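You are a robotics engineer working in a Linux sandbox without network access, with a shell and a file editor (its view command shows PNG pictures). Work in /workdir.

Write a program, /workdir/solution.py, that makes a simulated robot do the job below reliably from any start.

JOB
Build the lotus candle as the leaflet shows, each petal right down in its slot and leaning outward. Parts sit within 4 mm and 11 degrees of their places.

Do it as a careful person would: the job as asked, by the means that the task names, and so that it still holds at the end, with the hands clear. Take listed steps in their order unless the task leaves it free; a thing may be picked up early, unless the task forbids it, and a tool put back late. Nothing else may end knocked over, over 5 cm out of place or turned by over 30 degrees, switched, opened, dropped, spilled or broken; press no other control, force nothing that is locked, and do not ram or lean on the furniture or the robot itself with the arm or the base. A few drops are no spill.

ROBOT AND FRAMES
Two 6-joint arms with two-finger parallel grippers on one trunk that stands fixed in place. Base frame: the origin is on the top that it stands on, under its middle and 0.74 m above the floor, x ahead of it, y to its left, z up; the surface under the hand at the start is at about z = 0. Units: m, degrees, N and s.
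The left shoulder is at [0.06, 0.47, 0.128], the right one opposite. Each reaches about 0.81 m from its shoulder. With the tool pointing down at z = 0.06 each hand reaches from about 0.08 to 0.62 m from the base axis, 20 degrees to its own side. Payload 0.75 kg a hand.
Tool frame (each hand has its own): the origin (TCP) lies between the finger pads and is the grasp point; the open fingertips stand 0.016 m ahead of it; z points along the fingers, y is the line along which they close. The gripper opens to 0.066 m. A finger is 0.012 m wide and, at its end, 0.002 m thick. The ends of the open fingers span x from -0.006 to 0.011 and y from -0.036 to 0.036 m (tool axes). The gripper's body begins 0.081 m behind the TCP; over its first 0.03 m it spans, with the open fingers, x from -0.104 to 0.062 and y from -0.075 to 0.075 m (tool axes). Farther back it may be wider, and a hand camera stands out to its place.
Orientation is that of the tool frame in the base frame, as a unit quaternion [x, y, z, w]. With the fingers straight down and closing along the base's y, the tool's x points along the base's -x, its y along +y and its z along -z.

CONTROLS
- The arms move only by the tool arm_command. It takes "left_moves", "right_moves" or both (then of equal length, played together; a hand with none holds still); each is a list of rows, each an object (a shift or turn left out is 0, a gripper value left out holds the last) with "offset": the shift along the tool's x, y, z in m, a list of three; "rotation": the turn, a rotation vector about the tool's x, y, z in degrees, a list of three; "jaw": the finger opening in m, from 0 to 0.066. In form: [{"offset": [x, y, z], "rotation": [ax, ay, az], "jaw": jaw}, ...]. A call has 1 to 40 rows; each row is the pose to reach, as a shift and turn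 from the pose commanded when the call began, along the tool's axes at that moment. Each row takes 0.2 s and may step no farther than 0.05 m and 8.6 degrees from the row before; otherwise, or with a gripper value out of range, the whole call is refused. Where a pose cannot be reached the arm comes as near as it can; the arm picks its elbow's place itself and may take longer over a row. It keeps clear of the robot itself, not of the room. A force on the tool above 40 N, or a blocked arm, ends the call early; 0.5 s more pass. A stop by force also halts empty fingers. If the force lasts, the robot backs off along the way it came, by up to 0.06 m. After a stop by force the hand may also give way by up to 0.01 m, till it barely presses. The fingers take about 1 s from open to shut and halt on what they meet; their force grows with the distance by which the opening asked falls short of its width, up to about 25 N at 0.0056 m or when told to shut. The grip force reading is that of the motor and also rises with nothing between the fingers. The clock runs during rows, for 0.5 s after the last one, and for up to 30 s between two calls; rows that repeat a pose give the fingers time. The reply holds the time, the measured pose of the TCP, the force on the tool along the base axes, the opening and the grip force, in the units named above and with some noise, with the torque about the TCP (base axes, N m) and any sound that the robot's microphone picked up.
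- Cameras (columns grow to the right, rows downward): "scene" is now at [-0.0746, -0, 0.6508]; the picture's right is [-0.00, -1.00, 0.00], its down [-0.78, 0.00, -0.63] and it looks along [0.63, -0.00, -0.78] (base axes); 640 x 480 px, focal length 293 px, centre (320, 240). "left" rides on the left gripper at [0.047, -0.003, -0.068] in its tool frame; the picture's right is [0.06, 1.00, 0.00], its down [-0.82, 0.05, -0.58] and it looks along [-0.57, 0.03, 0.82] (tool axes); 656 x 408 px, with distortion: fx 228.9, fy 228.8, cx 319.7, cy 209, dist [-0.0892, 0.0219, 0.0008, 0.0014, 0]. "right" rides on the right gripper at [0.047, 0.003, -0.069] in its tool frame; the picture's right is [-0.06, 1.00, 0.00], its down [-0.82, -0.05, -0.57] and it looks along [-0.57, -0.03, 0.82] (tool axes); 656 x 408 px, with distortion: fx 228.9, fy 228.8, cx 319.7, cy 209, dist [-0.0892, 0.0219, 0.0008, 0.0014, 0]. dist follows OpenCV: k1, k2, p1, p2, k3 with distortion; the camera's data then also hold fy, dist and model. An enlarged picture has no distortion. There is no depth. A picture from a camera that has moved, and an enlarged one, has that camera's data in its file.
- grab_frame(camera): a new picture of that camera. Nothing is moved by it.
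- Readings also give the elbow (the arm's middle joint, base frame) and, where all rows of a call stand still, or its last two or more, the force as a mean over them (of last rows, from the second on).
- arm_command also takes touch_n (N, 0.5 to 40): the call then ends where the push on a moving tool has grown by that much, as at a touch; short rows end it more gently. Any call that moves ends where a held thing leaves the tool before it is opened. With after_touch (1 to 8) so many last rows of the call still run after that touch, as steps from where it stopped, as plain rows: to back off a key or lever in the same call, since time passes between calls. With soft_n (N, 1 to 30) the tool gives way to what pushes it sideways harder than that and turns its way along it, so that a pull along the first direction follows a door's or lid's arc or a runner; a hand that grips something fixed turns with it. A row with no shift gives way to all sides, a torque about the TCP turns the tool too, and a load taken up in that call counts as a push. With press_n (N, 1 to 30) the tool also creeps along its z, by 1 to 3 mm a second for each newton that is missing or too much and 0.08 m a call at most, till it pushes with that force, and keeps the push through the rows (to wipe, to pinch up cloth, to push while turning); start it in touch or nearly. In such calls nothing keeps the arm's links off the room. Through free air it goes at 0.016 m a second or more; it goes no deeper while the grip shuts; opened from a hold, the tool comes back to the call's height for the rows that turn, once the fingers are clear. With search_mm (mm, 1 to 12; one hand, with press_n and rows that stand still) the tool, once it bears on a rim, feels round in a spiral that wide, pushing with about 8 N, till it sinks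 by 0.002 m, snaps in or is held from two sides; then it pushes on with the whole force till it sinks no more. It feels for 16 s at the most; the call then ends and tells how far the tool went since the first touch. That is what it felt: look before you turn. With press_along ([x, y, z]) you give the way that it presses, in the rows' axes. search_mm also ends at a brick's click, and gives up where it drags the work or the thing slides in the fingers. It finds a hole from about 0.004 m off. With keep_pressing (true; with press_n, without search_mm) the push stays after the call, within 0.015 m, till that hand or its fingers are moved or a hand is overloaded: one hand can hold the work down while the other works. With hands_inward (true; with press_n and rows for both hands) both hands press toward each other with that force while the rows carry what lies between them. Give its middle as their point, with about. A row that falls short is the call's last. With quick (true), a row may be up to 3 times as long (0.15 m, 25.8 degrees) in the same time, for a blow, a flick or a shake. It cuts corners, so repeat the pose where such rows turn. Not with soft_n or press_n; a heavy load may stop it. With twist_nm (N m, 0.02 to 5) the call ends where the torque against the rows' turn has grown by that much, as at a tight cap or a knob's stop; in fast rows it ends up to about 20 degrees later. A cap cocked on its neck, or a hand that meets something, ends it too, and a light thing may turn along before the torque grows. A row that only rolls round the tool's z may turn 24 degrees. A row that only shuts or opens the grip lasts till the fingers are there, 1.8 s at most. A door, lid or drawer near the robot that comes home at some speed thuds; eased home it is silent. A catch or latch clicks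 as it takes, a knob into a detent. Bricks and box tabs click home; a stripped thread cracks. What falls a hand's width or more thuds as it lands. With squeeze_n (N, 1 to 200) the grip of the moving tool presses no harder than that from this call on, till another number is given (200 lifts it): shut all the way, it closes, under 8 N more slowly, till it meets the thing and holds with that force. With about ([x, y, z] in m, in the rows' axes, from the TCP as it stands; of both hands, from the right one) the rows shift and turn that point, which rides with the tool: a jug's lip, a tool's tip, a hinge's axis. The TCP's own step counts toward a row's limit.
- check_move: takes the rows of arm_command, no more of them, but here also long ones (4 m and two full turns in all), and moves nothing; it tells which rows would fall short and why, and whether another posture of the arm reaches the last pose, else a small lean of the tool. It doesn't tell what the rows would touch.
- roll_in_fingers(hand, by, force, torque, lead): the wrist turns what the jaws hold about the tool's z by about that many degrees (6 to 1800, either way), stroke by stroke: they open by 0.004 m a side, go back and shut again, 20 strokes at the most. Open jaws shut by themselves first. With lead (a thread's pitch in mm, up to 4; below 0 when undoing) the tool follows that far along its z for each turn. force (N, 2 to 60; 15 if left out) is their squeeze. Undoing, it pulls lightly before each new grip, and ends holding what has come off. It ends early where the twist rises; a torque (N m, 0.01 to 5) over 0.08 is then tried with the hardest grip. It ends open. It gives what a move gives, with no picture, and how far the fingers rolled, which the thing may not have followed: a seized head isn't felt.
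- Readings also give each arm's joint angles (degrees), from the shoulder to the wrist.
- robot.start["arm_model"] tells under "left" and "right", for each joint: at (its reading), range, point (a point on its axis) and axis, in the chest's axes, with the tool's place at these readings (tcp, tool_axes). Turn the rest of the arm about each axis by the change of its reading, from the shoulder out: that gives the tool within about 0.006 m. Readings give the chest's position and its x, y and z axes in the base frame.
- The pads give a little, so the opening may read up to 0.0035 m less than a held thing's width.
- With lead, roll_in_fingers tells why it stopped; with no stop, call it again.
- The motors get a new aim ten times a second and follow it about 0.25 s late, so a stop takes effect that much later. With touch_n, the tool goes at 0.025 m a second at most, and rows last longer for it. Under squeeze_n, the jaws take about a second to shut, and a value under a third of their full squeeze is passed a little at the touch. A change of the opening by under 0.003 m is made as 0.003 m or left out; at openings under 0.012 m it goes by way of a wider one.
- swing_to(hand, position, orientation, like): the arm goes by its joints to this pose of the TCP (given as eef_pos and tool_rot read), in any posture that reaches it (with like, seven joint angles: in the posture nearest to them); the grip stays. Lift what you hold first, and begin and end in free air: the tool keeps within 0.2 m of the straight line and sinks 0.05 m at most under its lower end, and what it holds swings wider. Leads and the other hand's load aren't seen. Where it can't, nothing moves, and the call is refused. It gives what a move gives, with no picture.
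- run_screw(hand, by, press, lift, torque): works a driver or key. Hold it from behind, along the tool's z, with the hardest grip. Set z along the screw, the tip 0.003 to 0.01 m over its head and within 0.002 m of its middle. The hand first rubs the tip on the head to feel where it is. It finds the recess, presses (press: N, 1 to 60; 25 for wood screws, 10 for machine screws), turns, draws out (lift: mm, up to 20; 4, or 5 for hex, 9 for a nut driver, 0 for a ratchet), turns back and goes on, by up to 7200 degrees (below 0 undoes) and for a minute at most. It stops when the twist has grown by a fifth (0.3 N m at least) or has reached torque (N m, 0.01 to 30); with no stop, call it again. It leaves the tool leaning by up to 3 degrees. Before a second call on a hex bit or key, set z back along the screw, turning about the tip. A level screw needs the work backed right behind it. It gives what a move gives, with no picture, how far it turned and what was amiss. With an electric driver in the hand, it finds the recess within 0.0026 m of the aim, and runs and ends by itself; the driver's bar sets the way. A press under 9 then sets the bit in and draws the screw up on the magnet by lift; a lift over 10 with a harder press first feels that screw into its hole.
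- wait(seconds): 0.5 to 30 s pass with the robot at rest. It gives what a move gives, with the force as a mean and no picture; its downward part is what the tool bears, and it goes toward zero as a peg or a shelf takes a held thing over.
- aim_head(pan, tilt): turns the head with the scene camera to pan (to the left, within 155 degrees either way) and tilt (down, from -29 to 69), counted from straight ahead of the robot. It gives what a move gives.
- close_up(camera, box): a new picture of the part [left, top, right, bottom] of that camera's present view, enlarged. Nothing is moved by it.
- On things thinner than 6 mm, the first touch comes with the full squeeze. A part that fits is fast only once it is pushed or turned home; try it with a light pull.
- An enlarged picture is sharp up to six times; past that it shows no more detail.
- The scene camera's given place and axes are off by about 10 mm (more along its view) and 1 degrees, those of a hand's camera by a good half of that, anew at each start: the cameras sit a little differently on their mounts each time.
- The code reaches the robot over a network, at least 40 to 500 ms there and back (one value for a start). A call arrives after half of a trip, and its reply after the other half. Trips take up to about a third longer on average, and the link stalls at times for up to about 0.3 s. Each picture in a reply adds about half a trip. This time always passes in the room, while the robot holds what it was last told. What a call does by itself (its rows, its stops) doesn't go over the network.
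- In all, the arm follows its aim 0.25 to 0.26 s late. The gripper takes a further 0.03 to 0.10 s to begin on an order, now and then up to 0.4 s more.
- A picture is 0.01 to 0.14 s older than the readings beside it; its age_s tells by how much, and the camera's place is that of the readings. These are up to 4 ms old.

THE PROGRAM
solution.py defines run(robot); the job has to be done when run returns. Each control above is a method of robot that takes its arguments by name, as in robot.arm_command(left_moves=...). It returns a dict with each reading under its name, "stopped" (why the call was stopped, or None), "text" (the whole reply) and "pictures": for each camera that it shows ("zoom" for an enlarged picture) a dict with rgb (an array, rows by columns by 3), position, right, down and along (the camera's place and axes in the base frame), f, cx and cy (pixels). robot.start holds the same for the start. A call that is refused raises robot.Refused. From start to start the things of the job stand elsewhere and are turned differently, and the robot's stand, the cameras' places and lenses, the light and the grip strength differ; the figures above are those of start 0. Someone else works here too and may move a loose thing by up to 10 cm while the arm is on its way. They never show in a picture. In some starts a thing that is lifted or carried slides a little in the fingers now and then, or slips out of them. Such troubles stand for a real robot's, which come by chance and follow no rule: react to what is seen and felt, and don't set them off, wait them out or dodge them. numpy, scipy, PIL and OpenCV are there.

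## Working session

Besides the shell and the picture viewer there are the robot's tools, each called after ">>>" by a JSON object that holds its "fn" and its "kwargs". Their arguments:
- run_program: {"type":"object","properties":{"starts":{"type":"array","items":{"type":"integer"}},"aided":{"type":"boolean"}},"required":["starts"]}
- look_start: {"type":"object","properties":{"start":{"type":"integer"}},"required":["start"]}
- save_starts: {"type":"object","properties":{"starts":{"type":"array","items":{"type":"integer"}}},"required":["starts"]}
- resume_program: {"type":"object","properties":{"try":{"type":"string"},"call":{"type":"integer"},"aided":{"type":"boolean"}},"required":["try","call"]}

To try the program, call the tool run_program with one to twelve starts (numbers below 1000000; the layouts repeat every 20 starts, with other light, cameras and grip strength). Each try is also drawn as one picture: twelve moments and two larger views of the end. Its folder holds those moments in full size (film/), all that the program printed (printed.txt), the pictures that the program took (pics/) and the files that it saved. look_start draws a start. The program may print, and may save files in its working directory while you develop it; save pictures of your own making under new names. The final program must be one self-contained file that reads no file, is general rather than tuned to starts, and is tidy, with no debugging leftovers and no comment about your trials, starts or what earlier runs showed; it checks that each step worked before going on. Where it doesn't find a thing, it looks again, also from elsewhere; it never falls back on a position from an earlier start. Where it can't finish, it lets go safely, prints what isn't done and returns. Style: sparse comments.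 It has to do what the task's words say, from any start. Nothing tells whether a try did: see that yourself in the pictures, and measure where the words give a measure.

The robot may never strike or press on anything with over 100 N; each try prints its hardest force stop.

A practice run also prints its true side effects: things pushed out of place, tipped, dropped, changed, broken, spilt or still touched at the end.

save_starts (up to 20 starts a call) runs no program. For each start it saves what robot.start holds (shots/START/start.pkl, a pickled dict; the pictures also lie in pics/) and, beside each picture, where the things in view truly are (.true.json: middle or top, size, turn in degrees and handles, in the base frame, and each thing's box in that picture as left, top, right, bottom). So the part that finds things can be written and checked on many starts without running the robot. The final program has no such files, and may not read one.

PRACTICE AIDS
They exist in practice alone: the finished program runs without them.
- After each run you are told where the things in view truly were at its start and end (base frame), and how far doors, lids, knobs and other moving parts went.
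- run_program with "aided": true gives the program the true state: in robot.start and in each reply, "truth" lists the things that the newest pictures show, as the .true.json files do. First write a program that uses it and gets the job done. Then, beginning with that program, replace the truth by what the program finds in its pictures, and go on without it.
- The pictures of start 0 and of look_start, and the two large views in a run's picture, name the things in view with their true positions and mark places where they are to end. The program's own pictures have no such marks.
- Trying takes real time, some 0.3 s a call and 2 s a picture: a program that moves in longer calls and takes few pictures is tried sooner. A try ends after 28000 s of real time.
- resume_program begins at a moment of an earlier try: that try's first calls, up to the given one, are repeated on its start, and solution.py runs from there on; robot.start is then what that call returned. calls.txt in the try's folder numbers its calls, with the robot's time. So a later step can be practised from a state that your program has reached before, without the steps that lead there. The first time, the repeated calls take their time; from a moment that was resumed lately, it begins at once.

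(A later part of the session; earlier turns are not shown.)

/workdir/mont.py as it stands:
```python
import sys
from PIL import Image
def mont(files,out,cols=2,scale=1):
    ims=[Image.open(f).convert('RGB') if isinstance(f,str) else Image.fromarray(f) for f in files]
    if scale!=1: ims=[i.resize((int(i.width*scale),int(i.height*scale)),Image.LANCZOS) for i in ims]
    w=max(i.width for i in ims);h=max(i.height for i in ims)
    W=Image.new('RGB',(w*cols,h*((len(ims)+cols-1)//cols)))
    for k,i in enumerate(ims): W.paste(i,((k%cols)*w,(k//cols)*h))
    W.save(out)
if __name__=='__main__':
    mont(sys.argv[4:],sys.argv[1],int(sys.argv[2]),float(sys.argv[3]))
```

```bash
cd /workdir && cat src/route.py src/eyes.py
```

```text
# ---------------------------------------------------------------- ways through the air

PARK = np.array([0, -25, 85, 0, 100, 0]) * DEG
CRUISE = 0.112
SIGHT = unit(np.array([0, -0.33, 1]))


class Router:
    """Finds ways for a hand, given with its load as points in the tool's frame."""

    def __init__(self, arm, heights, points, margin):
        self.arm, self.points, self.margin = arm, points, margin
        self.tight, self.roomy = heights, heights.grown(margin)

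    def clearance(self, heights, a, b):
        far, turned = gap(self.arm.kin.forward(a), self.arm.kin.forward(b))
        count = int(max(far / (6 * MM), np.abs(b - a).max() / (3 * DEG))) + 1
        lowest = NEVER
        for q in np.linspace(b, a, count):
            points = np.vstack([apply(self.arm.kin.forward(q), self.points), arm_points(self.arm, q)])
            lowest = min(lowest, heights.clearance(points))
        return lowest

    def lifted(self, q, height, pull):
        """The posture with the hand's lowest point that high, drawn toward the shoulder by at least pull."""
        kin = self.arm.kin
        T = kin.forward(q)
        up = max(height - apply(T, self.points)[:, 2].min(), 0.0)
        inward = unit((kin.shoulder - kin.frames(q)[4][:3, 3]) * [1, 1, 0])
        for extra in (0, 0.01, 0.02, 0.035, 0.05, 0.08):
            high = kin.inverse(moved(T, inward * (pull + extra) + [0, 0, up]), q)
            if self.arm.allows(high, 0.5 * DEG) and not folds_onto_itself(self.arm, high):
                return high
        high = q.copy()
        while apply(kin.forward(high), self.points)[:, 2].min() < height and high[1] > -80 * DEG:
            high[1] -= 2 * DEG
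        return high

    def leaves(self, low, high):
        return self.clearance(self.tight, low, high) > min(self.clearance(self.tight, low, low), 0.0) - 1.5 * MM

    def way(self, goal):
        """The two high postures between which the hand crosses over to the goal."""
        start = self.arm.q
        for height, first, second in itertools.product((CRUISE, CRUISE + 0.03, CRUISE + 0.07, CRUISE + 0.14),
                                                       (0, 0.04, 0.1), (0, 0.04, 0.1)):
            a, b = self.lifted(start, height, first), self.lifted(goal, height, second)
            if self.leaves(start, a) and self.leaves(goal, b):
                ends = min(self.clearance(self.roomy, a, a), self.clearance(self.roomy, b, b))
                if ends > 0 and self.clearance(self.roomy, a, b) > 0:
                    return a, b
        return None

    def viewpoints(self, point, distances, slant):
        """Postures in free air from which the camera sees the point, each with the direction of sight."""
        leans = [rz(2 * math.pi * i / 8) @ rx(angle * DEG) @ rz(-2 * math.pi * i / 8)
                 for angle in (18, 36) for i in range(8)]
        found = []
        for far, lean, yaw in itertools.product(distances, [np.eye(4)] + leans, range(0, 360, 20)):
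            T = lean @ rz(yaw * DEG) @ DOWN
            camera = T @ self.arm.mount
            ray = camera[:3, :3] @ SIGHT
            T = moved(T, point - ray * far - camera[:3, 3])
            q = self.arm.solve(T, 6 * DEG) if -ray[2] > math.cos(slant) else None
            if q is None or folds_onto_itself(self.arm, q) or self.clearance(self.roomy, q, q) < 0:
                continue
            if apply(T, self.points)[:, 2].min() > 2 * self.margin:
                found.append((q, ray))
        return found


def most_different(postures, count):
    spread = np.array(postures) * [1, 1, 1, 1.5, 1.5, 0.7]
    chosen = [0]
    while len(chosen) < min(count, len(postures)):
        chosen.append(int(np.min([np.linalg.norm(spread - spread[i], axis=1) for i in chosen], 0).argmax()))
    return [postures[i] for i in chosen]


# ---------------------------------------------------------------- taking and reading pictures

FINGER_MASK = stack([(16, -4, 8, 0, 2), (-38, -25, 21, 3.5, 24), (-50, -29, 29, 3.5, 27)])
NAMES = {"blue": "blue petal", "pink": "pink petal", "white": "white petal", "wax": "candle"}
NEEDED = {"blue": 8, "pink": 6, "white": 4, "wax": 1}


@contextmanager
def covering(view, masks):
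    """Hides those parts of the view for a while."""
    before = view.covered
    view.covered = before.copy()
    for mask in masks:
        view.covered |= cv2.dilate(mask, disc(3))
    try:
        yield
    finally:
        view.covered = before


def distance_to(view, part):
    return norm(part.middle - view.pose[:3, 3])


class Flower:
    """The base and what is seated in it, as one rigid model."""

    def __init__(self, model, room):
        self.model = model
        self.members = [(part.shape, inv(room.base) @ part.pose) for part in room.seated.values()]

    def outline(self, view, pose):
        blue = [shape.rim(view, pose @ T)[1:] for shape, T in self.members if shape.kind == "blue"]
        if len(blue) < 4:
            return self.model.outline(view, pose)
        return *(np.vstack(column) for column in zip(*blue)), view.share("blue")

    def match(self, view, pose, reach, fine):
        found = []
        eye = apply(inv(pose), view.pose[:3, 3])
        with covering(view, []):
            for shape, T in sorted(self.members, key=lambda member: norm(apply(member[1], member[0].middle) - eye)):
                with shape.above(shape.depth + MM):
                    found.append(shape.match(view, pose @ T, reach, fine))
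                found[-1].points = apply(T, found[-1].points)
                view.covered |= shape.mask(view, pose @ T)
            edges = self.model.match(view, pose, reach, fine)
        for name in ("points", "normals", "weights", "targets"):
            setattr(edges, name, np.concatenate([getattr(one, name) for one in found + [edges]]))
        return edges


class Eyes:
    def __init__(self, link, room):
        self.link, self.room = link, room
        self.model = BaseModel()
        self.head = link.robot.start["pictures"]["scene"]
        self.correction = np.eye(4)
        self.cast = None
        self.phantoms = []

    def zoom(self, camera, box):
        return self.link.call("close_up", camera=camera, box=[int(edge) for edge in box])["pictures"]["zoom"]

    def zoom_on(self, camera, picture, middle, radius):
        size = np.array(picture["rgb"].shape[1::-1])
        half = size * min(max(radius / size[1], 0.085), 0.5)
        corner = np.clip(middle - half, 0, size - 2 * half)
        return self.zoom(camera, np.r_[corner, corner + 2 * half])

    def scene(self):
        """The head camera's whole view, at twice its size."""
        h, w = np.array(self.head["rgb"].shape[:2]) // 2
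        tiles = [[self.zoom("scene", [x, y, x + w, y + h]) for x in (0, w)] for y in (0, h)]
        picture = dict(tiles[0][0], rgb=np.vstack([np.hstack([tile["rgb"] for tile in row]) for row in tiles]))
        cast = rough_cast(picture["rgb"]) if self.cast is None else self.cast
        return View(picture, given_pose(picture) @ self.correction, cast)

    def scene_at(self, scene, point, radius):
        ratio = self.head["f"] / scene.f
        picture = self.zoom_on("scene", self.head, scene.project(point) * ratio, radius * scene.scale(point) * ratio)
        return View(picture, scene.pose, scene.cast)

    def hand(self, arm, point, radius, holding=False):
        """A hand camera's view of what lies within radius of the point, with the fingers covered."""
        whole = self.link.robot.start["pictures"][arm.side]
        local = apply(inv(arm.pose @ arm.mount), point)
        depth = max(local[2], 0.02)
        ideal = local[:2] / depth
        bent = ideal / (1 - whole["dist"][0] * (ideal @ ideal))
        picture = self.zoom_on(arm.side, whole, bent * whole["f"] + [whole["cx"], whole["cy"]], radius / depth * whole["f"])
        read = arm.read_for(picture)
        tool = arm.kin.forward(read + arm.offset)
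        view = View(picture, tool @ arm.mount, arm.cast, read)
        for finger in both_sides(FINGER_MASK.reshape(-1, 3), arm.opening):
            pixels = view.project(finger[finger[:, 0] > 0] if holding else finger, tool)
            cv2.fillConvexPoly(view.covered, cv2.convexHull(pixels.clip(-9000, 9000).astype(np.int32)), 1)
        view.covered = cv2.dilate(view.covered, disc(2))
        return view

    def masks(self, view, parts):
        ahead = inv(view.pose)
        return [part.shape.mask(view, part.pose) for part in parts if apply(ahead, part.middle)[2] > 0.04]

    def in_front(self, view, part):
        """Masks of the other parts that hide this one or would be taken for it."""
        return self.masks(view, [other for other in self.room.parts if other is not part and (
            other.shape is part.shape or distance_to(view, other) < distance_to(view, part))])

    def fit_part(self, view, part, prior, reaches, sunk=False):
        shape = part.shape
        with covering(view, self.in_front(view, part)), shape.above(shape.depth + MM if sunk else -1):
            fit = align(shape, [view], prior.pose, prior, reaches)
            fit.score *= min(1.0, filling(shape, view, fit.pose) / 0.7)
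        return fit

    def fit_slots(self, view, reach):
        """The base as a hand camera sees it, by its free slots and its rim."""
        self.model.filled = set(self.room.seated)
        with covering(view, self.masks(view, self.room.parts)):
            reaches = [r for r in (4, 3, 2, 1, 0.6, 0.4) if r <= reach]
            return align(self.model, [view], self.room.base, Prior(self.room.base, reach / 2, reach / 5), reaches)

    def fit_flower(self, view, guess, turns, reach):
        self.model.filled = set(self.room.seated)
        flower = Flower(self.model, self.room)
        tries = sorted((slide(flower, view, guess @ rz(angle * DEG), reach) for angle in turns), key=lambda t: -t[1])
        return max((align(flower, [view], pose, Prior(pose, [10, 10, 1], [0.3, 0.3, 5]), [5, 4, 3, 2, 1.5, 1, 0.6])
                    for pose, _ in tries[:3]), key=lambda fit: fit.score)

    def base_in_place(self, view):
        fit = self.fit_flower(view, self.room.base, [0], 5)
        far, turned = gap(self.room.base, levelled(fit.pose))
        if fit.score > 0.45 and (far > 2 * MM or turned > DEG):
            self.room.move_base(levelled(fit.pose))
        return fit.score > 0.45

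    def identify(self, views, shape, point):
        """The part of that shape near the point, as these hand views show it, or None."""
        room = self.room
        for i, rack in enumerate(room.racks):
            if np.abs(apply(inv(rack), point)[:2]).max() < 0.16:
                with ExitStack() as hiding:
                    for view in views:
                        hiding.enter_context(covering(view, self.masks(view, room.parts)))
                    room.racks[i] = align(RACK, views, rack, level_prior(rack, 2, 0.5), [4, 3, 2, 1.5]).pose
        best, top = None, 0.45
        for view in views:
            finder = Finder(view, shape, room, room.parts)
            for anchor in sorted(finder.anchors(), key=lambda anchor: norm(anchor - view.project(point)))[:2]:
                part, score = finder.part_at(anchor, views, 0.85) if top < 0.7 else (None, 0.0)
                if score > top:
                    best, top = part, score
        if best and not best.racked:
            best.pose = room.settled(best, finder.fit(best.pose, False, True, views).pose)
        if best:
            best.examined = True
        return best

    def sight_base(self):
        """The scene, and the bare base as it shows there; the head turns if it must."""
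        for pan in (None, 25, -25):
            if pan is not None:
                self.link.call("aim_head", pan=pan, tilt=50)
            scene = self.scene()
            spot = spot_base(scene)
            if spot is not None:
                close = self.scene_at(scene, spot + [0, 0, 0.03], 0.125)
                fit = fit_base(self.model, close, shift(*spot), range(-90, 90, 6), 20)
                if fit.score > 0.45:
                    scene.cast = self.cast = self.model.colour_cast(close, fit.pose)
                    scene.shares.clear()
                    return scene, fit.pose
        raise Trouble("the base is not in sight")

    def anchor(self, scene, seen, base):
        """Corrects the head camera's pose so that the base, as seen, comes to lie at its true place."""
        corrected = base @ inv(seen) @ scene.pose
        self.correction = self.correction @ inv(scene.pose) @ corrected
        scene.pose, self.room.base = corrected, base

    def track_base(self, scene):
        """Follows the base if it has been moved."""
        base = self.room.base
        fit = self.fit_flower(self.scene_at(scene, base[:3, 3] + [0, 0, 0.04], 0.13), base, [0], 4)
        if fit.score < 0.5:
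            guesses = [self.fit_flower(scene, base, range(-20, 21, 10), 120).pose[:3, 3], spot_base(scene)]
            for spot in (spot for spot in guesses if spot is not None and fit.score < 0.5):
                close = self.scene_at(scene, spot + [0, 0, 0.04], 0.15)
                again = self.fit_flower(close, on_floor(*spot[:2], heading(base)), range(-42, 43, 6), 30)
                fit = max(fit, again, key=lambda one: one.score)
        if fit.score < 0.35:
            raise Trouble("the base is not in sight")
        if norm(fit.pose[:2, 3] - base[:2, 3]) > 1.5 * MM or abs(wrap(heading(fit.pose) - heading(base))) > DEG:
            self.room.move_base(levelled(fit.pose))

    def still_seated(self, view):
        """Frees the slots whose parts do not show in them."""
        for part in list(self.room.seated.values()):
            nearer = [other for other in self.room.parts if distance_to(view, other) < distance_to(view, part)]
            with covering(view, self.masks(view, nearer)):
                inside = outline_points(part.shape, view, part.pose)
                if view.shows(inside).mean() > 0.25 and filling(part.shape, view, part.pose) < 0.35:
                    self.room.parts.remove(part)

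    def adopt(self, part):
        """Adds a part that has been found; one that stands right in a free slot counts as seated."""
        part.slot = self.room.slot_of(part)
        self.room.parts.append(part)

    def survey(self):
        """Finds everything anew; the arms must be out of the way."""
        room, scene = self.room, self.scene()
        self.track_base(scene)
        room.racks = find_racks(scene) or room.racks
        if room.seated:
            self.still_seated(self.scene_at(scene, room.base[:3, 3] + [0, 0, 0.05], 0.13))
        earlier, room.parts = room.parts, list(room.seated.values())
        for kind, shape in SHAPES.items():
            wanted = NEEDED[kind] - sum(slot[0] == kind for slot in room.seated)
            found = Finder(scene, shape, room, room.seated.values()).parts() if wanted else []
            real = [(part, score) for part, score in found if score > 0.6 or not any(
                other.shape is shape and norm(other.middle - part.middle) < 0.02 for other in self.phantoms)]
            for part, _ in sorted(real, key=lambda pair: -pair[1])[:wanted]:
                near = [old for old in earlier if old.shape is shape and norm(old.middle - part.middle) < 0.02]
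                part.failures = max([old.failures for old in near], default=0)
                room.parts.append(part)
        room.clutter = 0.0
```

```bash
cd /workdir && cat src/job.py src/dev.py
```

```text
# ---------------------------------------------------------------- the job

STEPS = [[("blue", i) for i in (0, 2, 4, 6)], [("blue", i) for i in (1, 3, 5, 7)],
         [("pink", i) for i in (1, 3, 5)], [("pink", i) for i in (0, 2, 4)],
         [("white", i) for i in range(4)], [("wax", 0)]]
CLOSE = [4, 3, 2, 1, 0.6, 0.4]


class Job:
    def __init__(self, robot):
        self.link = Link(robot)
        self.arms = [Arm(self.link, side) for side in ("left", "right")]
        self.room = Room([arm.kin.shoulder * [1, 1, 0] for arm in self.arms])
        self.eyes = Eyes(self.link, self.room)
        self.held = None
        self.busy = None
        self.surveyed = None
        self.searches = 0

    # ---- moving about

    def router(self, arm, share=1.0):
        held = self.held if self.held and self.held.arm is arm else None
        points = [HAND_POINTS, finger_points(arm.opening), finger_points(arm.opening if held else JAW_OPEN - 0.012)]
        if held:
            points.append(apply(inv(held.grip.pose), held.part.shape.cloud))
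        margin = 32 * MM if self.room.clutter else 15 * MM
        return Router(arm, self.room.heights(held and held.part), np.vstack(points), share * margin)

    def travel(self, arm, goal, jaw=None, descend=True):
        """Crosses over to above the goal and, unless told not to, goes down to it."""
        if self.busy not in (None, arm):
            self.park()
        self.busy = arm
        way = next(filter(None, (self.router(arm, share).way(goal) for share in (1.0, 0.6, 0.2))), None)
        if way is None:
            raise Trouble(f"no free way for the {arm.side} arm")
        arm.follow(([way[0]], 0.7), ([way[1]], 1.0), *[([goal], 0.6)] * descend, jaw=jaw)

    def park(self):
        if self.busy:
            self.travel(self.busy, PARK)
            self.busy.swing(PARK)
            self.busy = None

    def reach(self, arm, tool):
        q = arm.solve(tool, 0.3 * DEG)
        if q is None:
            raise Trouble(f"out of the {arm.side} arm's reach")
        return q

    # ---- getting ready

    def calibrate(self):
        """Learns how the arms and cameras truly sit; tells whether the base stayed put meanwhile."""
        room, eyes = self.room, self.eyes
        scene, seen = eyes.sight_base()
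        eyes.anchor(scene, seen, levelled(seen))
        room.leaflet = find_leaflet(scene, room.base)
        calibration, before = Calibration(self.arms, room.base), room.base
        for arm in self.arms:
            options = self.router(arm, 1.1).viewpoints(room.base[:3, 3] + [0, 0, 0.04], (0.165, 0.2, 0.24), 55 * DEG)
            postures = most_different([q for q, _ in options], 14)
            for q in sorted(postures[:8], key=lambda q: q[5]) + postures[8:]:
                if calibration.count(arm) < 8 and self.router(arm, 0.6).way(q):
                    self.travel(arm, q)
                    self.sight_for(calibration, arm)
            self.park()
        scene, seen = eyes.sight_base()
        seen = max((seen @ rz(angle) for angle in (0, math.pi)), key=lambda T: T[:2, 0] @ before[:2, 0])
        stayed = norm(seen[:2, 3] - before[:2, 3]) < 2.5 * MM and abs(wrap(heading(seen) - heading(before))) < DEG
        if not stayed or min(map(calibration.count, self.arms)) < 5 or np.median(calibration.misfits()) > 4:
            return False
        eyes.anchor(scene, seen, calibration.base)
        room.leaflet = find_leaflet(scene, room.base)
        return True

    def sight_for(self, calibration, arm):
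        known, model = calibration.count(arm), self.eyes.model
        view = self.eyes.hand(arm, calibration.base[:3, 3] + [0, 0, 0.03], 0.125 if known < 3 else 0.1)
        if not known:
            view.cast = rough_cast(view.rgb)
        fit = fit_base(model, view, calibration.base, *(((-8, -4, 0, 4, 8), 35) if known < 3 else ((-2, 0, 2), 12)))
        if fit.score > 0.5:
            arm.cast = (arm.cast * known + model.colour_cast(view, fit.pose)) / (known + 1)
            calibration.add(arm, view, fit)

    # ---- looking at loose parts

    def outlooks(self, point, distances, without):
        """An arm that can look at the point, and its postures with a free line of sight."""
        heights = self.room.heights(without)
        for arm in sorted(self.arms, key=lambda arm: norm(point - arm.kin.shoulder) - 0.15 * (arm is self.busy)):
            for far in distances:
                options = self.router(arm).viewpoints(point, [far], 48 * DEG)
                free = [(q, ray) for q, ray in options
                        if heights.clearance(point - np.outer(np.linspace(0.02, far, 40), ray)) > 0]
                if len(free) > 3:
                    return arm, free
        return None, []

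    def examine(self, part):
        """Finds from two sides how a loose part lies."""
        room, point = self.room, part.middle
        arm, options = self.outlooks(point, (0.15, 0.19, 0.24, 0.3), part)
        views, rays = [], []
        for _ in range(2 if options else 0):
            def awkward(option):
                apart = min([math.acos(min(1.0, option[1] @ ray)) for ray in rays], default=0.0)
                wanted = abs(apart - 45 * DEG) if rays else abs(math.acos(-option[1][2]) - 15 * DEG)
                return wanted + 0.12 * np.abs(option[0] - arm.q).max()

            q, ray = min(options, key=awkward)
            self.travel(arm, q, jaw=JAW_OPEN)
            views.append(self.eyes.hand(arm, point, 0.06))
            rays.append(ray)
        room.parts.remove(part)
        found = views and self.eyes.identify(views, part.shape, point)
        if not found:
            self.eyes.phantoms.append(part)
            raise Trouble(f"no {NAMES[part.shape.kind]} where one was seen")
        found.failures = part.failures
        self.eyes.adopt(found)

    def search(self, shape):
        """Looks over the table with the hands for parts that the head camera does not see."""
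        room, centre = self.room, self.room.base[:3, 3] + [0, 0, 0.05]
        grid = [np.array([x, y, 0.03]) for x in (0.12, 0.3, 0.48) for y in (-0.5, -0.3, -0.1, 0.1, 0.3, 0.5)]
        edges = [] if room.leaflet is None else apply(room.leaflet, [[0.06, 0.25, 0.02], [0.06, -0.25, 0.02]])
        for point in [centre, *edges, *sorted(grid, key=lambda p: (p[1] < 0, norm(p - centre)))]:
            arm, options = self.outlooks(point, (0.22, 0.28), None)
            if options:
                q, _ = min(options, key=lambda option: option[1][2] + 0.03 * np.abs(option[0] - arm.q).max())
                self.travel(arm, q, jaw=JAW_OPEN)
                found = Finder(self.eyes.hand(arm, point, 0.15), shape, room, room.parts).parts()
                fresh = [part for part, score in found if score > 0.4 and all(
                    norm(part.middle - other.middle) > 0.02 for other in room.parts if other.shape is shape)]
                if fresh:
                    room.parts.append(fresh[0])
                    return True
        return False

    # ---- picking up

    def fetch(self, hop):
        arm, part, grip = hop.arm, hop.part, hop.grip
        part.pose = hop.source
        part.failures += 1
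        self.travel(arm, self.reach(arm, part.pose @ grip.pose @ shift(z=-STANDOFF)), jaw=grip.opening)
        frame = shift(*part.middle)
        prior = Prior(part.pose, [5, 5, 1], [1.5, 1.5, 6], frame)
        fit = self.eyes.fit_part(self.eyes.hand(arm, part.middle, 0.042), part, prior, [6, 5] + CLOSE, part.racked)
        if fit.score < 0.55:
            part.racked = part.examined = False
            print(f"The {NAMES[part.shape.kind]} is not as expected; looking again.")
            return
        slip, turned = gap(part.pose @ shift(*part.shape.middle), fit.pose @ shift(*part.shape.middle))
        if slip > (6 if part.racked else 3) * MM or turned > 8 * DEG:
            part.pose, part.examined = self.room.settled(part, fit.pose), True
            return
        tool = fit.pose @ grip.pose
        near = arm.line(tool @ shift(z=-22 * MM))
        arm.follow((near, 0.4), (arm.line(tool, near[-1]), 0.2))
        arm.settle(tool, (1.5 if part.racked else 0.8) * MM)
        grip = grip.at(inv(fit.pose) @ arm.pose)
        self.held = Hop(0.0, arm, part, fit.pose, grip, hop.goal)
        arm.set_jaw(0.0, squeeze_n=200)
        if not -7 * MM < arm.opening - grip.width < 3 * MM:
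            self.held = None
            arm.set_jaw(hop.grip.opening)
            arm.glide(tool @ shift(z=-STANDOFF), 0.3)
            raise Trouble(f"the grip missed the {NAMES[part.shape.kind]}")
        arm.glide(moved(arm.pose, [0, 0, 22 * MM]), 0.2)
        racked, part.racked = part.racked, False
        if not racked:
            self.see_held(0.04)

    def see_held(self, radius, sunk=False):
        """Finds how the part lies in the fingers, and returns the view."""
        arm, part, grip = self.held.arm, self.held.part, self.held.grip
        if arm.opening < 5 * MM:
            raise Trouble(f"the {NAMES[part.shape.kind]} has left the fingers")
        part.pose = arm.pose @ inv(grip.pose)
        view = self.eyes.hand(arm, apply(part.pose, part.shape.middle * 0.6), radius, holding=True)
        pivot = arm.pose @ shift(*apply(inv(grip.pose), grip.contacts.mean(0)))
        best = None
        for angle in (0, 18, -18, 36, -36, 60, -60, 90, -90):
            guess = pivot @ ry(angle * DEG) @ inv(pivot) @ part.pose
            wide = best is not None or radius > 0.039
            prior = Prior(guess, 3, [6, 14 if wide else 5, 6], pivot)
            fit = self.eyes.fit_part(view, part, prior, [6] * wide + CLOSE, sunk)
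            best = fit if best is None or fit.score > best.score + 0.05 else best
            if best.score > 0.7:
                break
        if best.score > 0.4:
            part.pose = best.pose
            self.held.grip = grip.at(inv(best.pose) @ view.pose @ inv(arm.mount))
        self.held.cost = best.score
        return view

    # ---- putting down

    def deliver(self, slots):
        arm, part, grip = self.held.arm, self.held.part, self.held.grip
        planner = Planner(self.room, self.arms, lenient=True)
        slots = [slot for slot in slots if slot[0] == part.shape.kind]
        wanted = [self.held.goal] if self.held.goal in slots else slots
        options = [(*planner.seating(arm, grip, slot, part), slot) for slot in slots]
        cost, turned, slot = min(options, key=lambda option: option[0] + DETOUR * (option[2] not in wanted),
                                 default=(NEVER, None, None))
        if cost < NEVER and (slot in wanted or self.held.goal is None):
            return self.seat(slot, turned)
        for planner in (Planner(self.room, self.arms), planner):
            pose = planner.laying(arm, part, grip, wanted)[1]
            if pose is not None:
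                return self.lay(pose)
        if cost < NEVER:
            return self.seat(slot, turned)
        self.set_down()

    def seat(self, slot, turned):
        arm, part, room = self.held.arm, self.held.part, self.room
        depth = part.shape.depth

        def tool_at(height, base):
            return moved(room.seat(slot, base) @ turned, [0, 0, depth + height]) @ self.held.grip.pose

        self.travel(arm, self.reach(arm, tool_at(HOVER, room.base)), descend=False)
        planned = self.held.grip
        self.see_held(0.04)
        if gap(planned.pose, self.held.grip.pose)[1] > 6 * DEG or gap(planned.pose, self.held.grip.pose)[0] > 5 * MM:
            return
        if not self.eyes.base_in_place(self.eyes.hand(arm, room.base[:3, 3] + [0, 0, 0.03], 0.1)):
            return self.follow_base()
        hover = self.reach(arm, tool_at(HOVER, room.base))
        arm.follow(([hover], 0.5), (arm.line(tool_at(5 * MM, room.base), hover), 0.25))
        for attempt in range(3):
            base = self.line_up(slot, tool_at)
            arm.glide(tool_at(-depth - 1.5 * MM, base), 0.08, learn=False)
            self.see_held(0.038, sunk=True)
            if room.sits(part.pose, room.seat(slot, base), 1.5 * MM):
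                break
            arm.glide(moved(arm.pose, [0, 0, max(room.seat(slot, base)[2, 3] + depth + 6 * MM - part.pose[2, 3], MM)]), 0.15)
        else:
            arm.glide(moved(arm.pose, [0, 0, HOVER - 6 * MM]), 0.2)
            self.held.goal = None
            raise Trouble(f"the {NAMES[slot[0]]} does not go into its slot")
        self.let_go()
        part.examined = True
        prior = Prior(part.pose, 2, 4)
        fit = self.eyes.fit_part(self.eyes.hand(arm, part.middle, 0.042), part, prior, CLOSE[1:], sunk=True)
        part.pose = room.base @ inv(base) @ fit.pose
        if fit.score > 0.4 and room.sits(part.pose, room.seat(slot), 2 * MM):
            part.slot, part.failures = slot, 0
            print(f"The {NAMES[slot[0]]} is seated ({len(room.seated)} of {sum(NEEDED.values())}).")
        else:
            part.examined = False

    def line_up(self, slot, tool_at):
        """Brings the part's foot right over the slot; returns the base as the hand sees it."""
        arm, part, base = self.held.arm, self.held.part, self.room.base
        for _ in range(4):
            fit = self.eyes.fit_slots(self.see_held(0.038), 2)
            if fit.score > 0.4 and fit.count > 15:
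                base = fit.pose
            goal = tool_at(3 * MM, base)
            miss = apply(goal @ inv(self.held.grip.pose), np.zeros(3)) - part.pose[:3, 3]
            if norm(miss[:2]) < 0.55 * MM and gap(goal, arm.pose)[1] < 2 * DEG:
                break
            arm.glide(goal, 0.2)
            arm.settle(goal, 0.5 * MM, (1, 1, 0.2))
            if norm(miss[:2]) < 2 * MM and norm((arm.pose - goal)[:2, 3]) < 0.5 * MM:
                break
        return base

    def follow_base(self):
        print("The base is not where it was; looking for it.")
        arm = self.held.arm
        aside = shift(0.27, 0.8 * arm.kin.shoulder[1], 0.17) @ DOWN
        self.travel(arm, self.reach(arm, aside))
        self.eyes.track_base(self.eyes.scene())

    def let_go(self):
        arm, opening = self.held.arm, self.held.grip.opening
        self.held = None
        arm.set_jaw(opening)
        back = arm.pose @ shift(z=-STANDOFF)
        arm.glide(back if arm.allows(arm.kin.inverse(back, arm.q), 0.0) else arm.pose @ shift(z=-STANDOFF / 2), 0.3)

    def lay(self, pose):
        arm, part, planned = self.held.arm, self.held.part, self.held.grip
        self.travel(arm, self.reach(arm, moved(pose, [0, 0, STANDOFF]) @ planned.pose))
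        self.see_held(0.04)
        if gap(planned.pose, self.held.grip.pose)[1] > 6 * DEG:
            return
        tool = pose @ planned.pose
        lowest = apply(tool @ inv(self.held.grip.pose), part.shape.corners)[..., 2].min()
        arm.glide(moved(tool, [0, 0, max(0.0, 0.3 * MM - lowest)]), 0.2)
        self.let_go()
        rested = part.shape.resting(rz(math.atan2(-pose[0, 1], pose[1, 1])) @ ry(part.shape.rest))
        part.pose = moved(rested, apply(pose, part.shape.middle) * [1, 1, 0])
        part.examined = gap(part.pose, pose)[1] < 20 * DEG

    def set_down(self):
        """Lowers whatever is held onto a free spot, as it hangs."""
        arm, part, grip = self.held.arm, self.held.part, self.held.grip
        planner = Planner(self.room, self.arms, lenient=True)
        points = np.vstack([apply(inv(grip.pose), part.shape.cloud), finger_points(grip.opening)])
        for spot, yaw in itertools.product(planner.free_spots(part), range(0, 360, 30)):
            tool = shift(*spot) @ rz(yaw * DEG) @ DOWN
            tool = moved(tool, [0, 0, MM - apply(tool, points)[:, 2].min()])
            if planner.strain(arm, tool, grip, STANDOFF, part) < NEVER:
                self.travel(arm, self.reach(arm, moved(tool, [0, 0, STANDOFF])))
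                arm.glide(tool, 0.2)
                self.let_go()
                part.pose, part.examined = moved(part.shape.resting(ry(part.shape.rest)), spot), False
                return
        raise Trouble("no free spot on the table")

    # ---- the whole

    def open_slots(self):
        """The free slots of the present step, and those of later steps with the same kind of part."""
        steps = [free for step in STEPS for free in [[slot for slot in step if slot not in self.room.seated]] if free]
        slots = steps[0] if steps else []
        return slots, [slot for step in steps[1:] for slot in step if slot[0] == slots[0][0]]

    def advance(self):
        """Takes the next step; tells whether anything is left to try."""
        slots, later = self.open_slots()
        kind = slots[0][0] if slots else "done"
        if self.held:
            self.deliver(slots)
            return True
        if self.surveyed != kind:
            self.park()
            self.eyes.survey()
            self.surveyed = kind
            return True
        if not slots:
            return False
        parts = [part for part in self.room.parts if part.shape.kind == kind and not part.slot]
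        unsure = [part for part in parts if not (part.racked or part.examined)]
        if unsure:
            self.examine(min(unsure, key=lambda part: norm(part.middle - (self.busy or self.arms[0]).pose[:3, 3])))
            return True
        hop = Planner(self.room, self.arms).next_hop(slots, later)
        hop = hop or Planner(self.room, self.arms, lenient=True).next_hop(slots, later)
        if hop:
            self.fetch(hop)
            return True
        self.searches += 1
        return self.searches < 6 and not parts and self.search(SHAPES[kind])

    def recover(self):
        """Backs off upward after a stop and makes sure of what the hand holds."""
        arm = self.busy
        if arm:
            router = self.router(arm)
            arm.follow(([router.lifted(arm.q, min(apply(arm.pose, router.points)[:, 2].min() + 0.04, CRUISE), 0)], 0.3),
                       learn=False)
            arm.swing(arm.q)
        if self.held and self.held.arm.opening < 5 * MM:
            self.room.parts.remove(self.held.part)
            self.held = None

    def build(self):
        for arm in self.arms:
            arm.swing(PARK)
        if not any(self.calibrate() for _ in range(3)):
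            raise Trouble("the arms could not be calibrated")
        troubles, shaken = 0, False
        for _ in range(200):
            try:
                if shaken:
                    self.recover()
                    shaken = False
                if not self.advance():
                    return
            except (Trouble, self.link.robot.Refused) as trouble:
                print(f"Trouble: {trouble}")
                troubles, shaken, self.surveyed = troubles + 1, True, None
                if troubles > 15:
                    raise

    def finish(self):
        if self.held:
            self.set_down()
        self.park()


def run(robot):
    job = Job(robot)
    for stage in (job.build, job.finish):
        try:
            stage()
        except (Trouble, robot.Refused) as trouble:
            print(f"Giving up: {trouble}")
    missing = [f"{NAMES[kind]} {index + 1}" for step in STEPS for kind, index in step if (kind, index) not in job.room.seated]
    print("Not seated: " + ", ".join(missing) if missing else "The lotus candle is built.")


# ---- development only
import pickle, time, traceback
LOG = []
def _sh(T):
    return '[%.1f %.1f %.1f|%.1f %.1f %.1f]' % (*(T[:3, 3] * 1e3), *(Rotation.from_matrix(T[:3, :3]).as_euler('ZYX') / DEG))
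def _shv(T):
    v = to_vector(T); return '[%.1f %.1f %.1f|%.1f %.1f %.1f]' % (*(v[:3] * 1e3), *(v[3:] / DEG))
OUT = []
JOB = []
def say(*a):
    j = JOB[0]
    OUT.append('%6.1f #%d ' % (j.link.reading['time_s'], CALLS[0]) + ' '.join(str(x) for x in a))
CALLS = [0]
_print = print
def print(*a):
    say('>>', *a)
    if 'seated (' not in a[0]: _print(*a)
def wrap_method(cls, name, after=None, before=None):
    old = getattr(cls, name)
    def new(self, *a, **k):
        if before: before(self, *a, **k)
        t = time.process_time()
        r = old(self, *a, **k)
        if after: after(self, r, time.process_time() - t, *a, **k)
        return r
    setattr(cls, name, new)
def _call(self, r, t, name, **k):
    CALLS[0] += 1
    snd = [l for l in r.get('text', '').split('\n') if 'sound' in l.lower() or 'heard' in l.lower()]
    if r.get('stopped') or snd: say('CALL', name, r.get('stopped'), snd)
wrap_method(Link, 'call', _call)
_vinit = View.__init__
def _view(self, picture, *a, **k):
    _vinit(self, picture, *a, **k)
    self.n = len(LOG)
    p = dict(picture); p['rgb'] = cv2.imencode('.jpg', picture['rgb'][..., ::-1], [1, 96])[1]
    LOG.append(dict(p=p, view=self.pose, cast=self.cast, call=CALLS[0], room=_room(JOB[0].room), fits=[]))
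View.__init__ = _view
def _room(r):
    return dict(base=r.base, leaflet=r.leaflet, racks=list(r.racks), parts=[(p.shape.kind, p.pose, p.racked, p.slot, p.examined) for p in r.parts])
def _hand(self, v, t, arm, *a, **k):
    LOG[v.n].update(covered=cv2.imencode('.png', v.covered)[1], side=arm.side, tool=arm.pose, opening=arm.opening)
wrap_method(Eyes, 'hand', _hand)
def _fp(self, f, t, v, part, prior, *a, **k):
    LOG[v.n]['fits'].append((part.shape.kind, f.pose)); C = shift(*part.shape.middle)
    say('  v%d part %.2f n%d' % (v.n, f.score, f.count), _shv(inv(part.pose @ C) @ f.pose @ C))
wrap_method(Eyes, 'fit_part', _fp)
def _fs(self, f, t, v, *a, **k):
    LOG[v.n]['fits'].append(('base', f.pose)); say('  v%d base %.2f n%d' % (v.n, f.score, f.count), _shv(inv(self.room.base) @ f.pose))
wrap_method(Eyes, 'fit_slots', _fs); wrap_method(Eyes, 'fit_flower', _fs)
def _add(self, r, t, arm, v, f): say('  v%d cal %s %.2f' % (v.n, arm.side, f.score), np.round(arm.offset / DEG, 1), 'misfit %.1f' % np.median(self.misfits()))
wrap_method(Calibration, 'add', _add)
wrap_method(Job, 'calibrate', lambda s, r, t: say('calibrated', r, _sh(s.room.base)))
wrap_method(Eyes, 'survey', lambda s, r, t: say('survey %.0fs v%d' % (t, len(LOG) - 1), len(s.room.racks), ' '.join('%s%s(%d,%d)' % (p.shape.kind[:2], 'R' if p.racked else 'L', *(p.middle[:2] * 1e3)) for p in s.room.parts if not p.slot), 'seated', len(s.room.seated)))
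def _id(s, r, t, views, *a):
    if r: [LOG[v.n]['fits'].append((r.shape.kind, r.pose)) for v in views]
    say('identify %.0fs' % t, [v.n for v in views], r and (_sh(r.pose), r.racked))
wrap_method(Eyes, 'identify', _id)
wrap_method(Finder, 'part_at', lambda s, r, t, a, views, e: len(views) > 1 and say('   part_at %.2f' % r[1]))
wrap_method(Planner, 'next_hop', lambda s, h, t, *a: say('plan %.0fs' % t, h and '%s %s %s->%s p%d k%.1f c%.1f open%d' % (h.arm.side, 'R' if h.part.racked else 'L', _sh(h.source), h.slot or ('table', h.goal), h.grip.pitch / DEG, h.grip.cost, h.cost, (h.grip.opening - h.grip.width) * 1e3 + .5)))
def _sj(s, r, t, o, **k): say('  jaw %.1f -> %.1f' % (o * 1e3, s.opening * 1e3))
wrap_method(Arm, 'set_jaw', _sj)
def _gl(s, r, t, goal, *a, **k):
    e = (s.pose - goal)[:3, 3] * 1e3
    if norm(e) > 1: say('  glide miss', np.round(e, 1))
wrap_method(Arm, 'glide', lambda s, r, t, goal, *a, **k: norm((s.pose - goal)[:3, 3]) > .002 and _gl(s, r, t, goal))
MOVES = []
def _f0(s, *legs, **k): MOVES.append(dict(side=s.side, start=s.q, goal=legs[-1][0][-1], pace=legs[-1][1], legs=[l[0] for l in legs], learned=s.learned.copy(), learn=k.get('learn', True), call=CALLS[0]))
wrap_method(Arm, 'follow', lambda s, r, t, *a, **k: MOVES[-1].update(end=s.q, offset=s.offset), _f0)
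_sits = Room.sits
def sits(pose, seat, h):
    r = _sits(pose, seat, h)
    if norm((pose - seat)[:3, 3]) < .02: say('  sits', r, _shv(inv(seat) @ pose))
    return r
Room.sits = staticmethod(sits)
for n in ('seat', 'lay', 'set_down', 'recover', 'search', 'follow_base', 'examine'):
    wrap_method(Job, n, before=lambda s, *a, n=n, **k: say(n, a[0] if n == 'seat' else _sh(a[0]) if n == 'lay' else ''))
_jinit = Job.__init__
def _job(self, robot):
    _jinit(self, robot); JOB.append(self)
Job.__init__ = _job
_run = run
def run(robot):
    try:
        _run(robot)
    except Exception:
        _print(traceback.format_exc()[-1500:])
    finally:
        j = JOB[0]; _print('time %.0f calls %d seated %d' % (j.link.reading['time_s'], CALLS[0], len(j.room.seated)))
        open('dev.txt', 'w').write('\n'.join(OUT) + '\n')
        pickle.dump(dict(log=LOG, moves=MOVES, room=_room(j.room), arms={a.side: (a.offset, a.mount, a.cast) for a in j.arms}), open('log.pkl', 'wb'))
```

```bash
cd /workdir && cat sv.py lib.py t9.py; ls runs/017_start10 | head; grep -n "" runs/017_start10/dev.txt | awk 'NR<=140' | cut -c1-170
```

```text
# sv.py run n n n ... : draws logged views with their fits
from lib import *
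import glob
globals().update(load('geo','kin','view','base','shape','room'))
from mont import mont
def getlog(run): return pickle.load(open(glob.glob(f'/workdir/runs/{run}*/log.pkl')[0],'rb'))
def getview(e):
    p=dict(e['p']);p['rgb']=cv2.imdecode(p['rgb'],1)[...,::-1].copy();v=View(p,e['view'],e['cast'])
    if 'covered' in e: v.covered=cv2.imdecode(e['covered'],0)
    return v,p['rgb']
if __name__=='__main__':
    d=getlog(sys.argv[1]);ims=[]
    for n in sys.argv[2:]:
        e=d['log'][int(n)];v,im=getview(e)
        cv2.drawContours(im,cv2.findContours(v.covered,1,1)[0],-1,(255,0,255),1)
        for k,P in e['fits']:
            if k=='base':
                for u in v.project(BaseModel().upper,P): cv2.circle(im,tuple(int(x) for x in u.clip(-99,9999)),1,(255,0,0),-1)
            else: cv2.drawContours(im,cv2.findContours(SHAPES[k].mask(v,P),0,1)[0],-1,(255,255,0),1)
        cv2.putText(im,n,(5,20),0,.7,(255,0,0),2);ims.append(cv2.resize(im,(640,640*im.shape[0]//im.shape[1]),interpolation=cv2.INTER_AREA))
    mont(ims,'v/a.png',min(len(ims),3 if len(ims)>4 else 2),.75 if len(ims)>4 else 1)
import sys,pickle
import numpy as np
np.set_printoptions(precision=2,suppress=True,linewidth=200)
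def load(*names):
    g={}
    for n in names: exec(compile(open(f'/workdir/src/{n}.py').read(),f'src/{n}.py','exec'),g)
    return g
from sv import *
d=getlog(sys.argv[1])
for side in('left','right'):
    M=d['arms'][side][1];E=[];W=[]
    for n,e in enumerate(d['log']):
        if e.get('side')==side and n>21 and n<190:
            T=e['view']@inv(M);v=to_vector(inv(e['tool'])@T);E.append(np.r_[v[:3]*1e3,v[3:]/DEG]);W.append((T-e['tool'])[:3,3]*1e3)
    print(side,len(E),np.mean(E,0),np.std(E,0),'world',np.mean(W,0),np.std(W,0))
calls.txt
dev.txt
film
film.png
log.pkl
pics
printed.txt
solution.py
1:  18.6 #10   v2 cal left 0.78 [ 0.5 -0.1 -0.   0.   0.7 -0.4] misfit 0.1
2:  22.6 #12   v3 cal left 0.78 [ 0.3 -0.1  0.7  0.3 -0.2 -1.2] misfit 0.2
3:  28.9 #14   v4 cal left 0.81 [ 0.2  0.4 -0.   0.3 -0.1 -1.4] misfit 0.6
4:  33.5 #16   v5 cal left 0.79 [ 0.2  0.   0.3  0.3 -0.1 -1.4] misfit 1.0
5:  37.5 #18   v6 cal left 0.78 [ 0.2 -0.   0.3  0.3 -0.1 -1.4] misfit 1.1
6:  43.2 #20   v7 cal left 0.86 [ 0.2 -0.   0.3  0.3 -0.1 -1.3] misfit 1.3
7:  47.8 #22   v8 cal left 0.82 [ 0.2 -0.   0.3  0.3 -0.1 -1.4] misfit 1.2
8:  52.7 #24   v9 cal left 0.89 [ 0.2 -0.   0.4  0.3 -0.1 -1.3] misfit 1.3
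9:  67.9 #29   v10 cal right 0.86 [ 2.2  1.5  0.5  1.9 -4.7  1.4] misfit 1.3
10:  73.6 #31   v11 cal right 0.77 [ 0.6 -0.2 -0.1  0.9 -1.8  1.9] misfit 1.3
11:  80.6 #33   v12 cal right 0.81 [ 0.5  0.  -0.1  0.7 -2.2  2. ] misfit 1.5
12:  86.2 #35   v13 cal right 0.81 [ 0.5  0.1 -0.3  0.6 -2.2  2.1] misfit 1.5
13:  93.6 #37   v14 cal right 0.82 [ 0.5  0.  -0.2  0.6 -2.2  2.1] misfit 1.4
14:  97.7 #39   v15 cal right 0.88 [ 0.5  0.  -0.2  0.6 -2.2  2.1] misfit 1.4
15: 104.6 #41   v16 cal right 0.88 [ 0.5 -0.  -0.2  0.7 -2.2  2.1] misfit 1.4
16: 109.5 #43   v17 cal right 0.85 [ 0.5 -0.  -0.1  0.7 -2.2  2.1] misfit 1.4
17: 116.7 #50 calibrated True [293.5 -91.8 0.0|-0.0 0.0 0.0]
18: 116.7 #55   v21 base 0.84 n388 [-0.0 -0.0 0.0|-0.0 0.0 -0.0]
19: 116.7 #55 survey 16s v21 2 blR(417,110) blR(346,162) blR(276,232) blR(277,92) blR(347,92) blL(138,54) blL(203,299) blL(438,175) piR(285,-367) piR(352,-440) piR(355,-3
20: 116.7 #55 examine 
21: 153.2 #59    part_at 0.93
22: 153.2 #59 identify 0s [22, 23] ('[202.2 339.0 1.5|-89.8 52.9 0.3]', False)
23: 153.2 #59 examine 
24: 166.5 #63    part_at 0.87
25: 166.5 #63 identify 1s [24, 25] ('[468.4 194.9 7.5|-156.7 36.9 -7.9]', False)
26: 166.5 #63 examine 
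27: 178.5 #67    part_at 0.96
28: 178.5 #67 identify 0s [26, 27] ('[113.9 16.8 1.5|-142.3 52.9 -0.3]', False)
29: 178.5 #67 plan 5s right R [257.2 92.1 8.0|0.8 3.4 -0.1]->('blue', 4) p-20 k0.6 c0.7 open13
30: 202.9 #72   v28 part 1.00 n56 [-1.8 -0.3 -1.0|-0.2 -0.3 -0.6]
31: 207.9 #74   jaw 0.0 -> 39.1
32: 210.0 #75   glide miss [-0.  -0.4 -3.6]
33: 210.0 #75 seat ('blue', 4)
34: 219.4 #78   v29 part 1.00 n80 [-2.1 1.1 0.8|-1.4 -2.3 -1.2]
35: 219.4 #79   v30 base 0.83 n48 [0.2 -1.1 -0.2|0.0 -0.0 -0.1]
36: 223.5 #81   v31 part 0.83 n75 [-0.6 1.0 -0.3|0.0 0.6 0.1]
37: 223.5 #81   v31 base 0.82 n62 [0.0 -1.2 -0.5|-0.1 -0.3 0.0]
38: 227.2 #84   v32 part 0.83 n75 [-0.7 1.0 -0.1|-0.6 0.4 -0.4]
39: 227.2 #84   v32 base 0.84 n50 [-0.1 -1.1 -0.4|-0.0 -0.2 0.0]
40: 232.0 #87   v33 part 0.98 n57 [-0.7 0.6 -0.0|-0.2 1.3 -0.0]
41: 232.0 #87   sits True [-0.6 -0.9 0.2|-0.3 1.0 0.1]
42: 234.1 #88   jaw 54.0 -> 53.8
43: 236.4 #90   v34 part 0.97 n68 [1.2 -0.3 -0.8|-0.6 1.2 -1.4]
44: 236.4 #90   sits True [-0.2 -1.1 -0.3|-0.9 2.2 -1.3]
45: 236.4 #90 >> The blue petal is seated (1 of 19).
46: 236.4 #90 plan 3s left R [256.3 232.2 7.8|0.5 3.2 -0.5]->('blue', 2) p0 k0.3 c0.8 open13
47: 254.5 #95   v35 part 0.99 n71 [-1.8 -0.9 -0.7|0.4 -0.3 -0.4]
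48: 259.3 #97   jaw 0.0 -> 40.0
49: 261.4 #98   glide miss [-0.6  0.8 -2.5]
50: 261.4 #98 seat ('blue', 2)
51: 271.5 #101   v36 part 0.99 n76 [0.1 -0.2 0.4|1.0 -3.1 0.6]
52: 271.5 #102   v37 base 0.81 n266 [-0.5 -0.1 0.3|-0.1 0.1 0.2]
53: 275.7 #104   v38 part 0.81 n70 [0.4 0.0 -0.2|0.8 -0.4 1.3]
54: 275.7 #104   v38 base 0.87 n93 [-0.6 -0.2 -0.3|-0.1 0.1 -0.0]
55: 278.2 #105   glide miss [ 0.2 -0.4 -4.4]
56: 279.9 #106   glide miss [-0.  -0.2 -2.3]
57: 282.9 #109   v39 part 0.81 n69 [0.6 0.1 -0.1|-0.5 0.3 -0.4]
58: 282.9 #109   v39 base 0.93 n83 [-0.6 -0.2 -0.1|-0.1 0.1 -0.1]
59: 286.0 #111   v40 part 1.00 n56 [0.5 0.0 -0.2|-0.1 2.6 -0.2]
60: 286.0 #111   sits True [-0.2 0.4 0.7|0.1 2.7 0.0]
61: 288.5 #112   jaw 54.0 -> 54.2
62: 290.8 #114   v41 part 0.99 n71 [0.3 -0.2 -0.6|0.0 1.0 0.2]
63: 290.8 #114   sits True [-0.5 0.3 0.5|0.2 3.7 0.2]
64: 290.8 #114 >> The blue petal is seated (2 of 19).
65: 290.8 #114 plan 3s right R [327.4 92.4 8.1|1.3 3.5 -0.0]->('blue', 0) p-30 k0.6 c1.1 open13
66: 311.4 #119   v42 part 1.00 n53 [-2.5 -0.1 -0.7|-0.1 -0.1 -1.0]
67: 316.2 #121   jaw 0.0 -> 39.1
68: 318.3 #122   glide miss [-0.6 -0.6 -3.4]
69: 318.3 #122 seat ('blue', 0)
70: 321.9 #124   v43 part 0.98 n84 [0.1 -0.2 -0.6|-2.3 -0.9 -4.8]
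71: 321.9 #125   v44 base 0.00 n5 [0.2 0.5 -0.0|-0.0 0.0 -0.0]
72: 321.9 #125 follow_base 
73: 321.9 #125 >> The base is not where it was; looking for it.
74: 326.9 #131   v46 base 0.86 n499 [-0.0 0.0 0.2|0.1 0.0 0.1]
75: 326.9 #131 seat ('blue', 0)
76: 333.6 #133   v47 part 0.99 n84 [0.2 -0.1 0.1|-0.5 0.3 -0.4]
77: 333.6 #134   v48 base 0.00 n6 [0.1 0.6 -0.0|-0.0 0.0 -0.0]
78: 333.6 #134 follow_base 
79: 333.6 #134 >> The base is not where it was; looking for it.
80: 338.6 #140   v50 base 0.85 n499 [-0.0 0.0 0.2|0.1 0.0 0.1]
81: 338.6 #140 seat ('blue', 0)
82: 345.3 #142   v51 part 0.99 n84 [-0.3 -0.2 -0.1|-0.5 0.3 -0.6]
83: 345.3 #143   v52 base 0.00 n0 [0.5 -4.5 0.0|0.0 0.0 0.0]
84: 345.3 #143 follow_base 
85: 345.3 #143 >> The base is not where it was; looking for it.
86: 350.4 #149   v54 base 0.84 n499 [-0.0 0.0 0.2|0.1 0.0 0.1]
87: 350.4 #149 seat ('blue', 0)
88: 357.0 #151   v55 part 1.00 n84 [-0.1 0.1 0.4|-0.6 0.2 -0.5]
89: 357.0 #152   v56 base 0.00 n0 [0.6 -4.4 0.0|0.0 0.0 0.0]
90: 357.0 #152 follow_base 
91: 357.0 #152 >> The base is not where it was; looking for it.
92: 361.9 #158   v58 base 0.86 n499 [-0.0 0.0 0.2|0.1 0.0 0.1]
93: 361.9 #158 seat ('blue', 0)
94: 368.6 #160   v59 part 0.99 n84 [0.3 -0.0 0.3|-0.4 0.2 -0.4]
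95: 368.6 #161   v60 base 0.00 n5 [0.3 0.6 0.0|0.0 -0.0 0.0]
96: 368.6 #161 follow_base 
97: 368.6 #161 >> The base is not where it was; looking for it.
98: 373.6 #167   v62 base 0.85 n499 [-0.1 0.0 0.2|0.1 0.0 0.1]
99: 373.6 #167 seat ('blue', 0)
100: 380.1 #169   v63 part 0.99 n84 [0.1 -0.2 0.5|-0.5 0.0 -0.7]
101: 380.1 #170   v64 base 0.00 n3 [0.3 -0.0 0.0|0.0 -0.0 -0.0]
102: 380.1 #170 follow_base 
103: 380.1 #170 >> The base is not where it was; looking for it.
104: 385.1 #176   v66 base 0.85 n499 [-0.0 0.0 0.2|0.1 0.0 0.1]
105: 385.1 #176 seat ('blue', 0)
106: 391.7 #178   v67 part 1.00 n84 [0.0 -0.3 0.3|-0.5 0.1 -0.6]
107: 391.7 #179   v68 base 0.00 n0 [0.7 -4.3 0.0|0.0 0.0 0.0]
108: 391.7 #179 follow_base 
109: 391.7 #179 >> The base is not where it was; looking for it.
110: 396.9 #185   v70 base 0.84 n499 [-0.0 0.0 0.2|0.1 0.0 0.1]
111: 396.9 #185 seat ('blue', 0)
112: 400.7 #186 CALL arm_command stopped in row 1 (right hand): the held thing left the tool; the commanded pose is now the measured one []
113: 400.7 #186 >> Trouble: stopped in row 1 (right hand): the held thing left the tool; the commanded pose is now the measured one
114: 400.7 #186 recover 
115: 407.6 #195   v72 base 0.85 n499 [-0.1 0.0 0.2|0.1 0.0 0.1]
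116: 407.6 #196 survey 9s v73 2 blR(346,162) blR(416,110) blL(84,-6) blL(203,299) blL(439,175) blL(294,-430) piR(285,-367) piR(352,-440) piR(355,-370) piR(358,-300) piL(1
117: 407.6 #196 examine 
118: 433.1 #200    part_at 0.97
119: 433.1 #200 identify 0s [74, 75] ('[202.1 338.7 1.5|-90.0 53.0 0.2]', False)
120: 433.1 #200 examine 
121: 446.1 #204    part_at 0.91
122: 446.1 #204 identify 1s [76, 77] ('[467.7 194.3 7.5|-156.6 37.0 -7.7]', False)
123: 446.1 #204 examine 
124: 459.6 #208    part_at 0.98
125: 459.6 #208 identify 0s [78, 79] ('[114.5 16.5 1.5|-141.9 52.9 0.0]', False)
126: 459.6 #208 examine 
127: 475.5 #214    part_at 0.86
128: 475.5 #214 identify 0s [80, 81] ('[260.5 -422.1 36.8|-10.9 -40.6 179.7]', False)
129: 475.5 #214 plan 3s left L [202.1 338.7 1.5|-90.0 53.0 0.2]->('blue', 6) p-40 k0.0 c1.7 open13
130: 489.4 #218   v82 part 0.99 n88 [1.0 0.3 -1.0|-0.2 -0.6 -0.2]
131: 494.2 #220   jaw 0.0 -> 39.8
132: 496.4 #222   v83 part 0.98 n85 [0.3 -0.9 0.3|0.1 0.5 0.0]
133: 496.4 #222 seat ('blue', 6)
134: 502.0 #224   v84 part 0.96 n84 [-0.4 -0.3 0.1|-0.1 0.3 -0.0]
135: 502.0 #225   v85 base 0.00 n0 [-5.6 -1.0 0.0|0.0 0.0 0.0]
136: 502.0 #225 follow_base 
137: 502.0 #225 >> The base is not where it was; looking for it.
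138: 508.2 #231   v87 base 0.84 n499 [-0.0 0.0 0.2|0.1 0.0 0.1]
139: 508.2 #231 seat ('blue', 6)
140: 516.3 #233   v88 part 0.99 n84 [0.2 -0.7 -0.6|-0.0 -0.1 -0.0]
```

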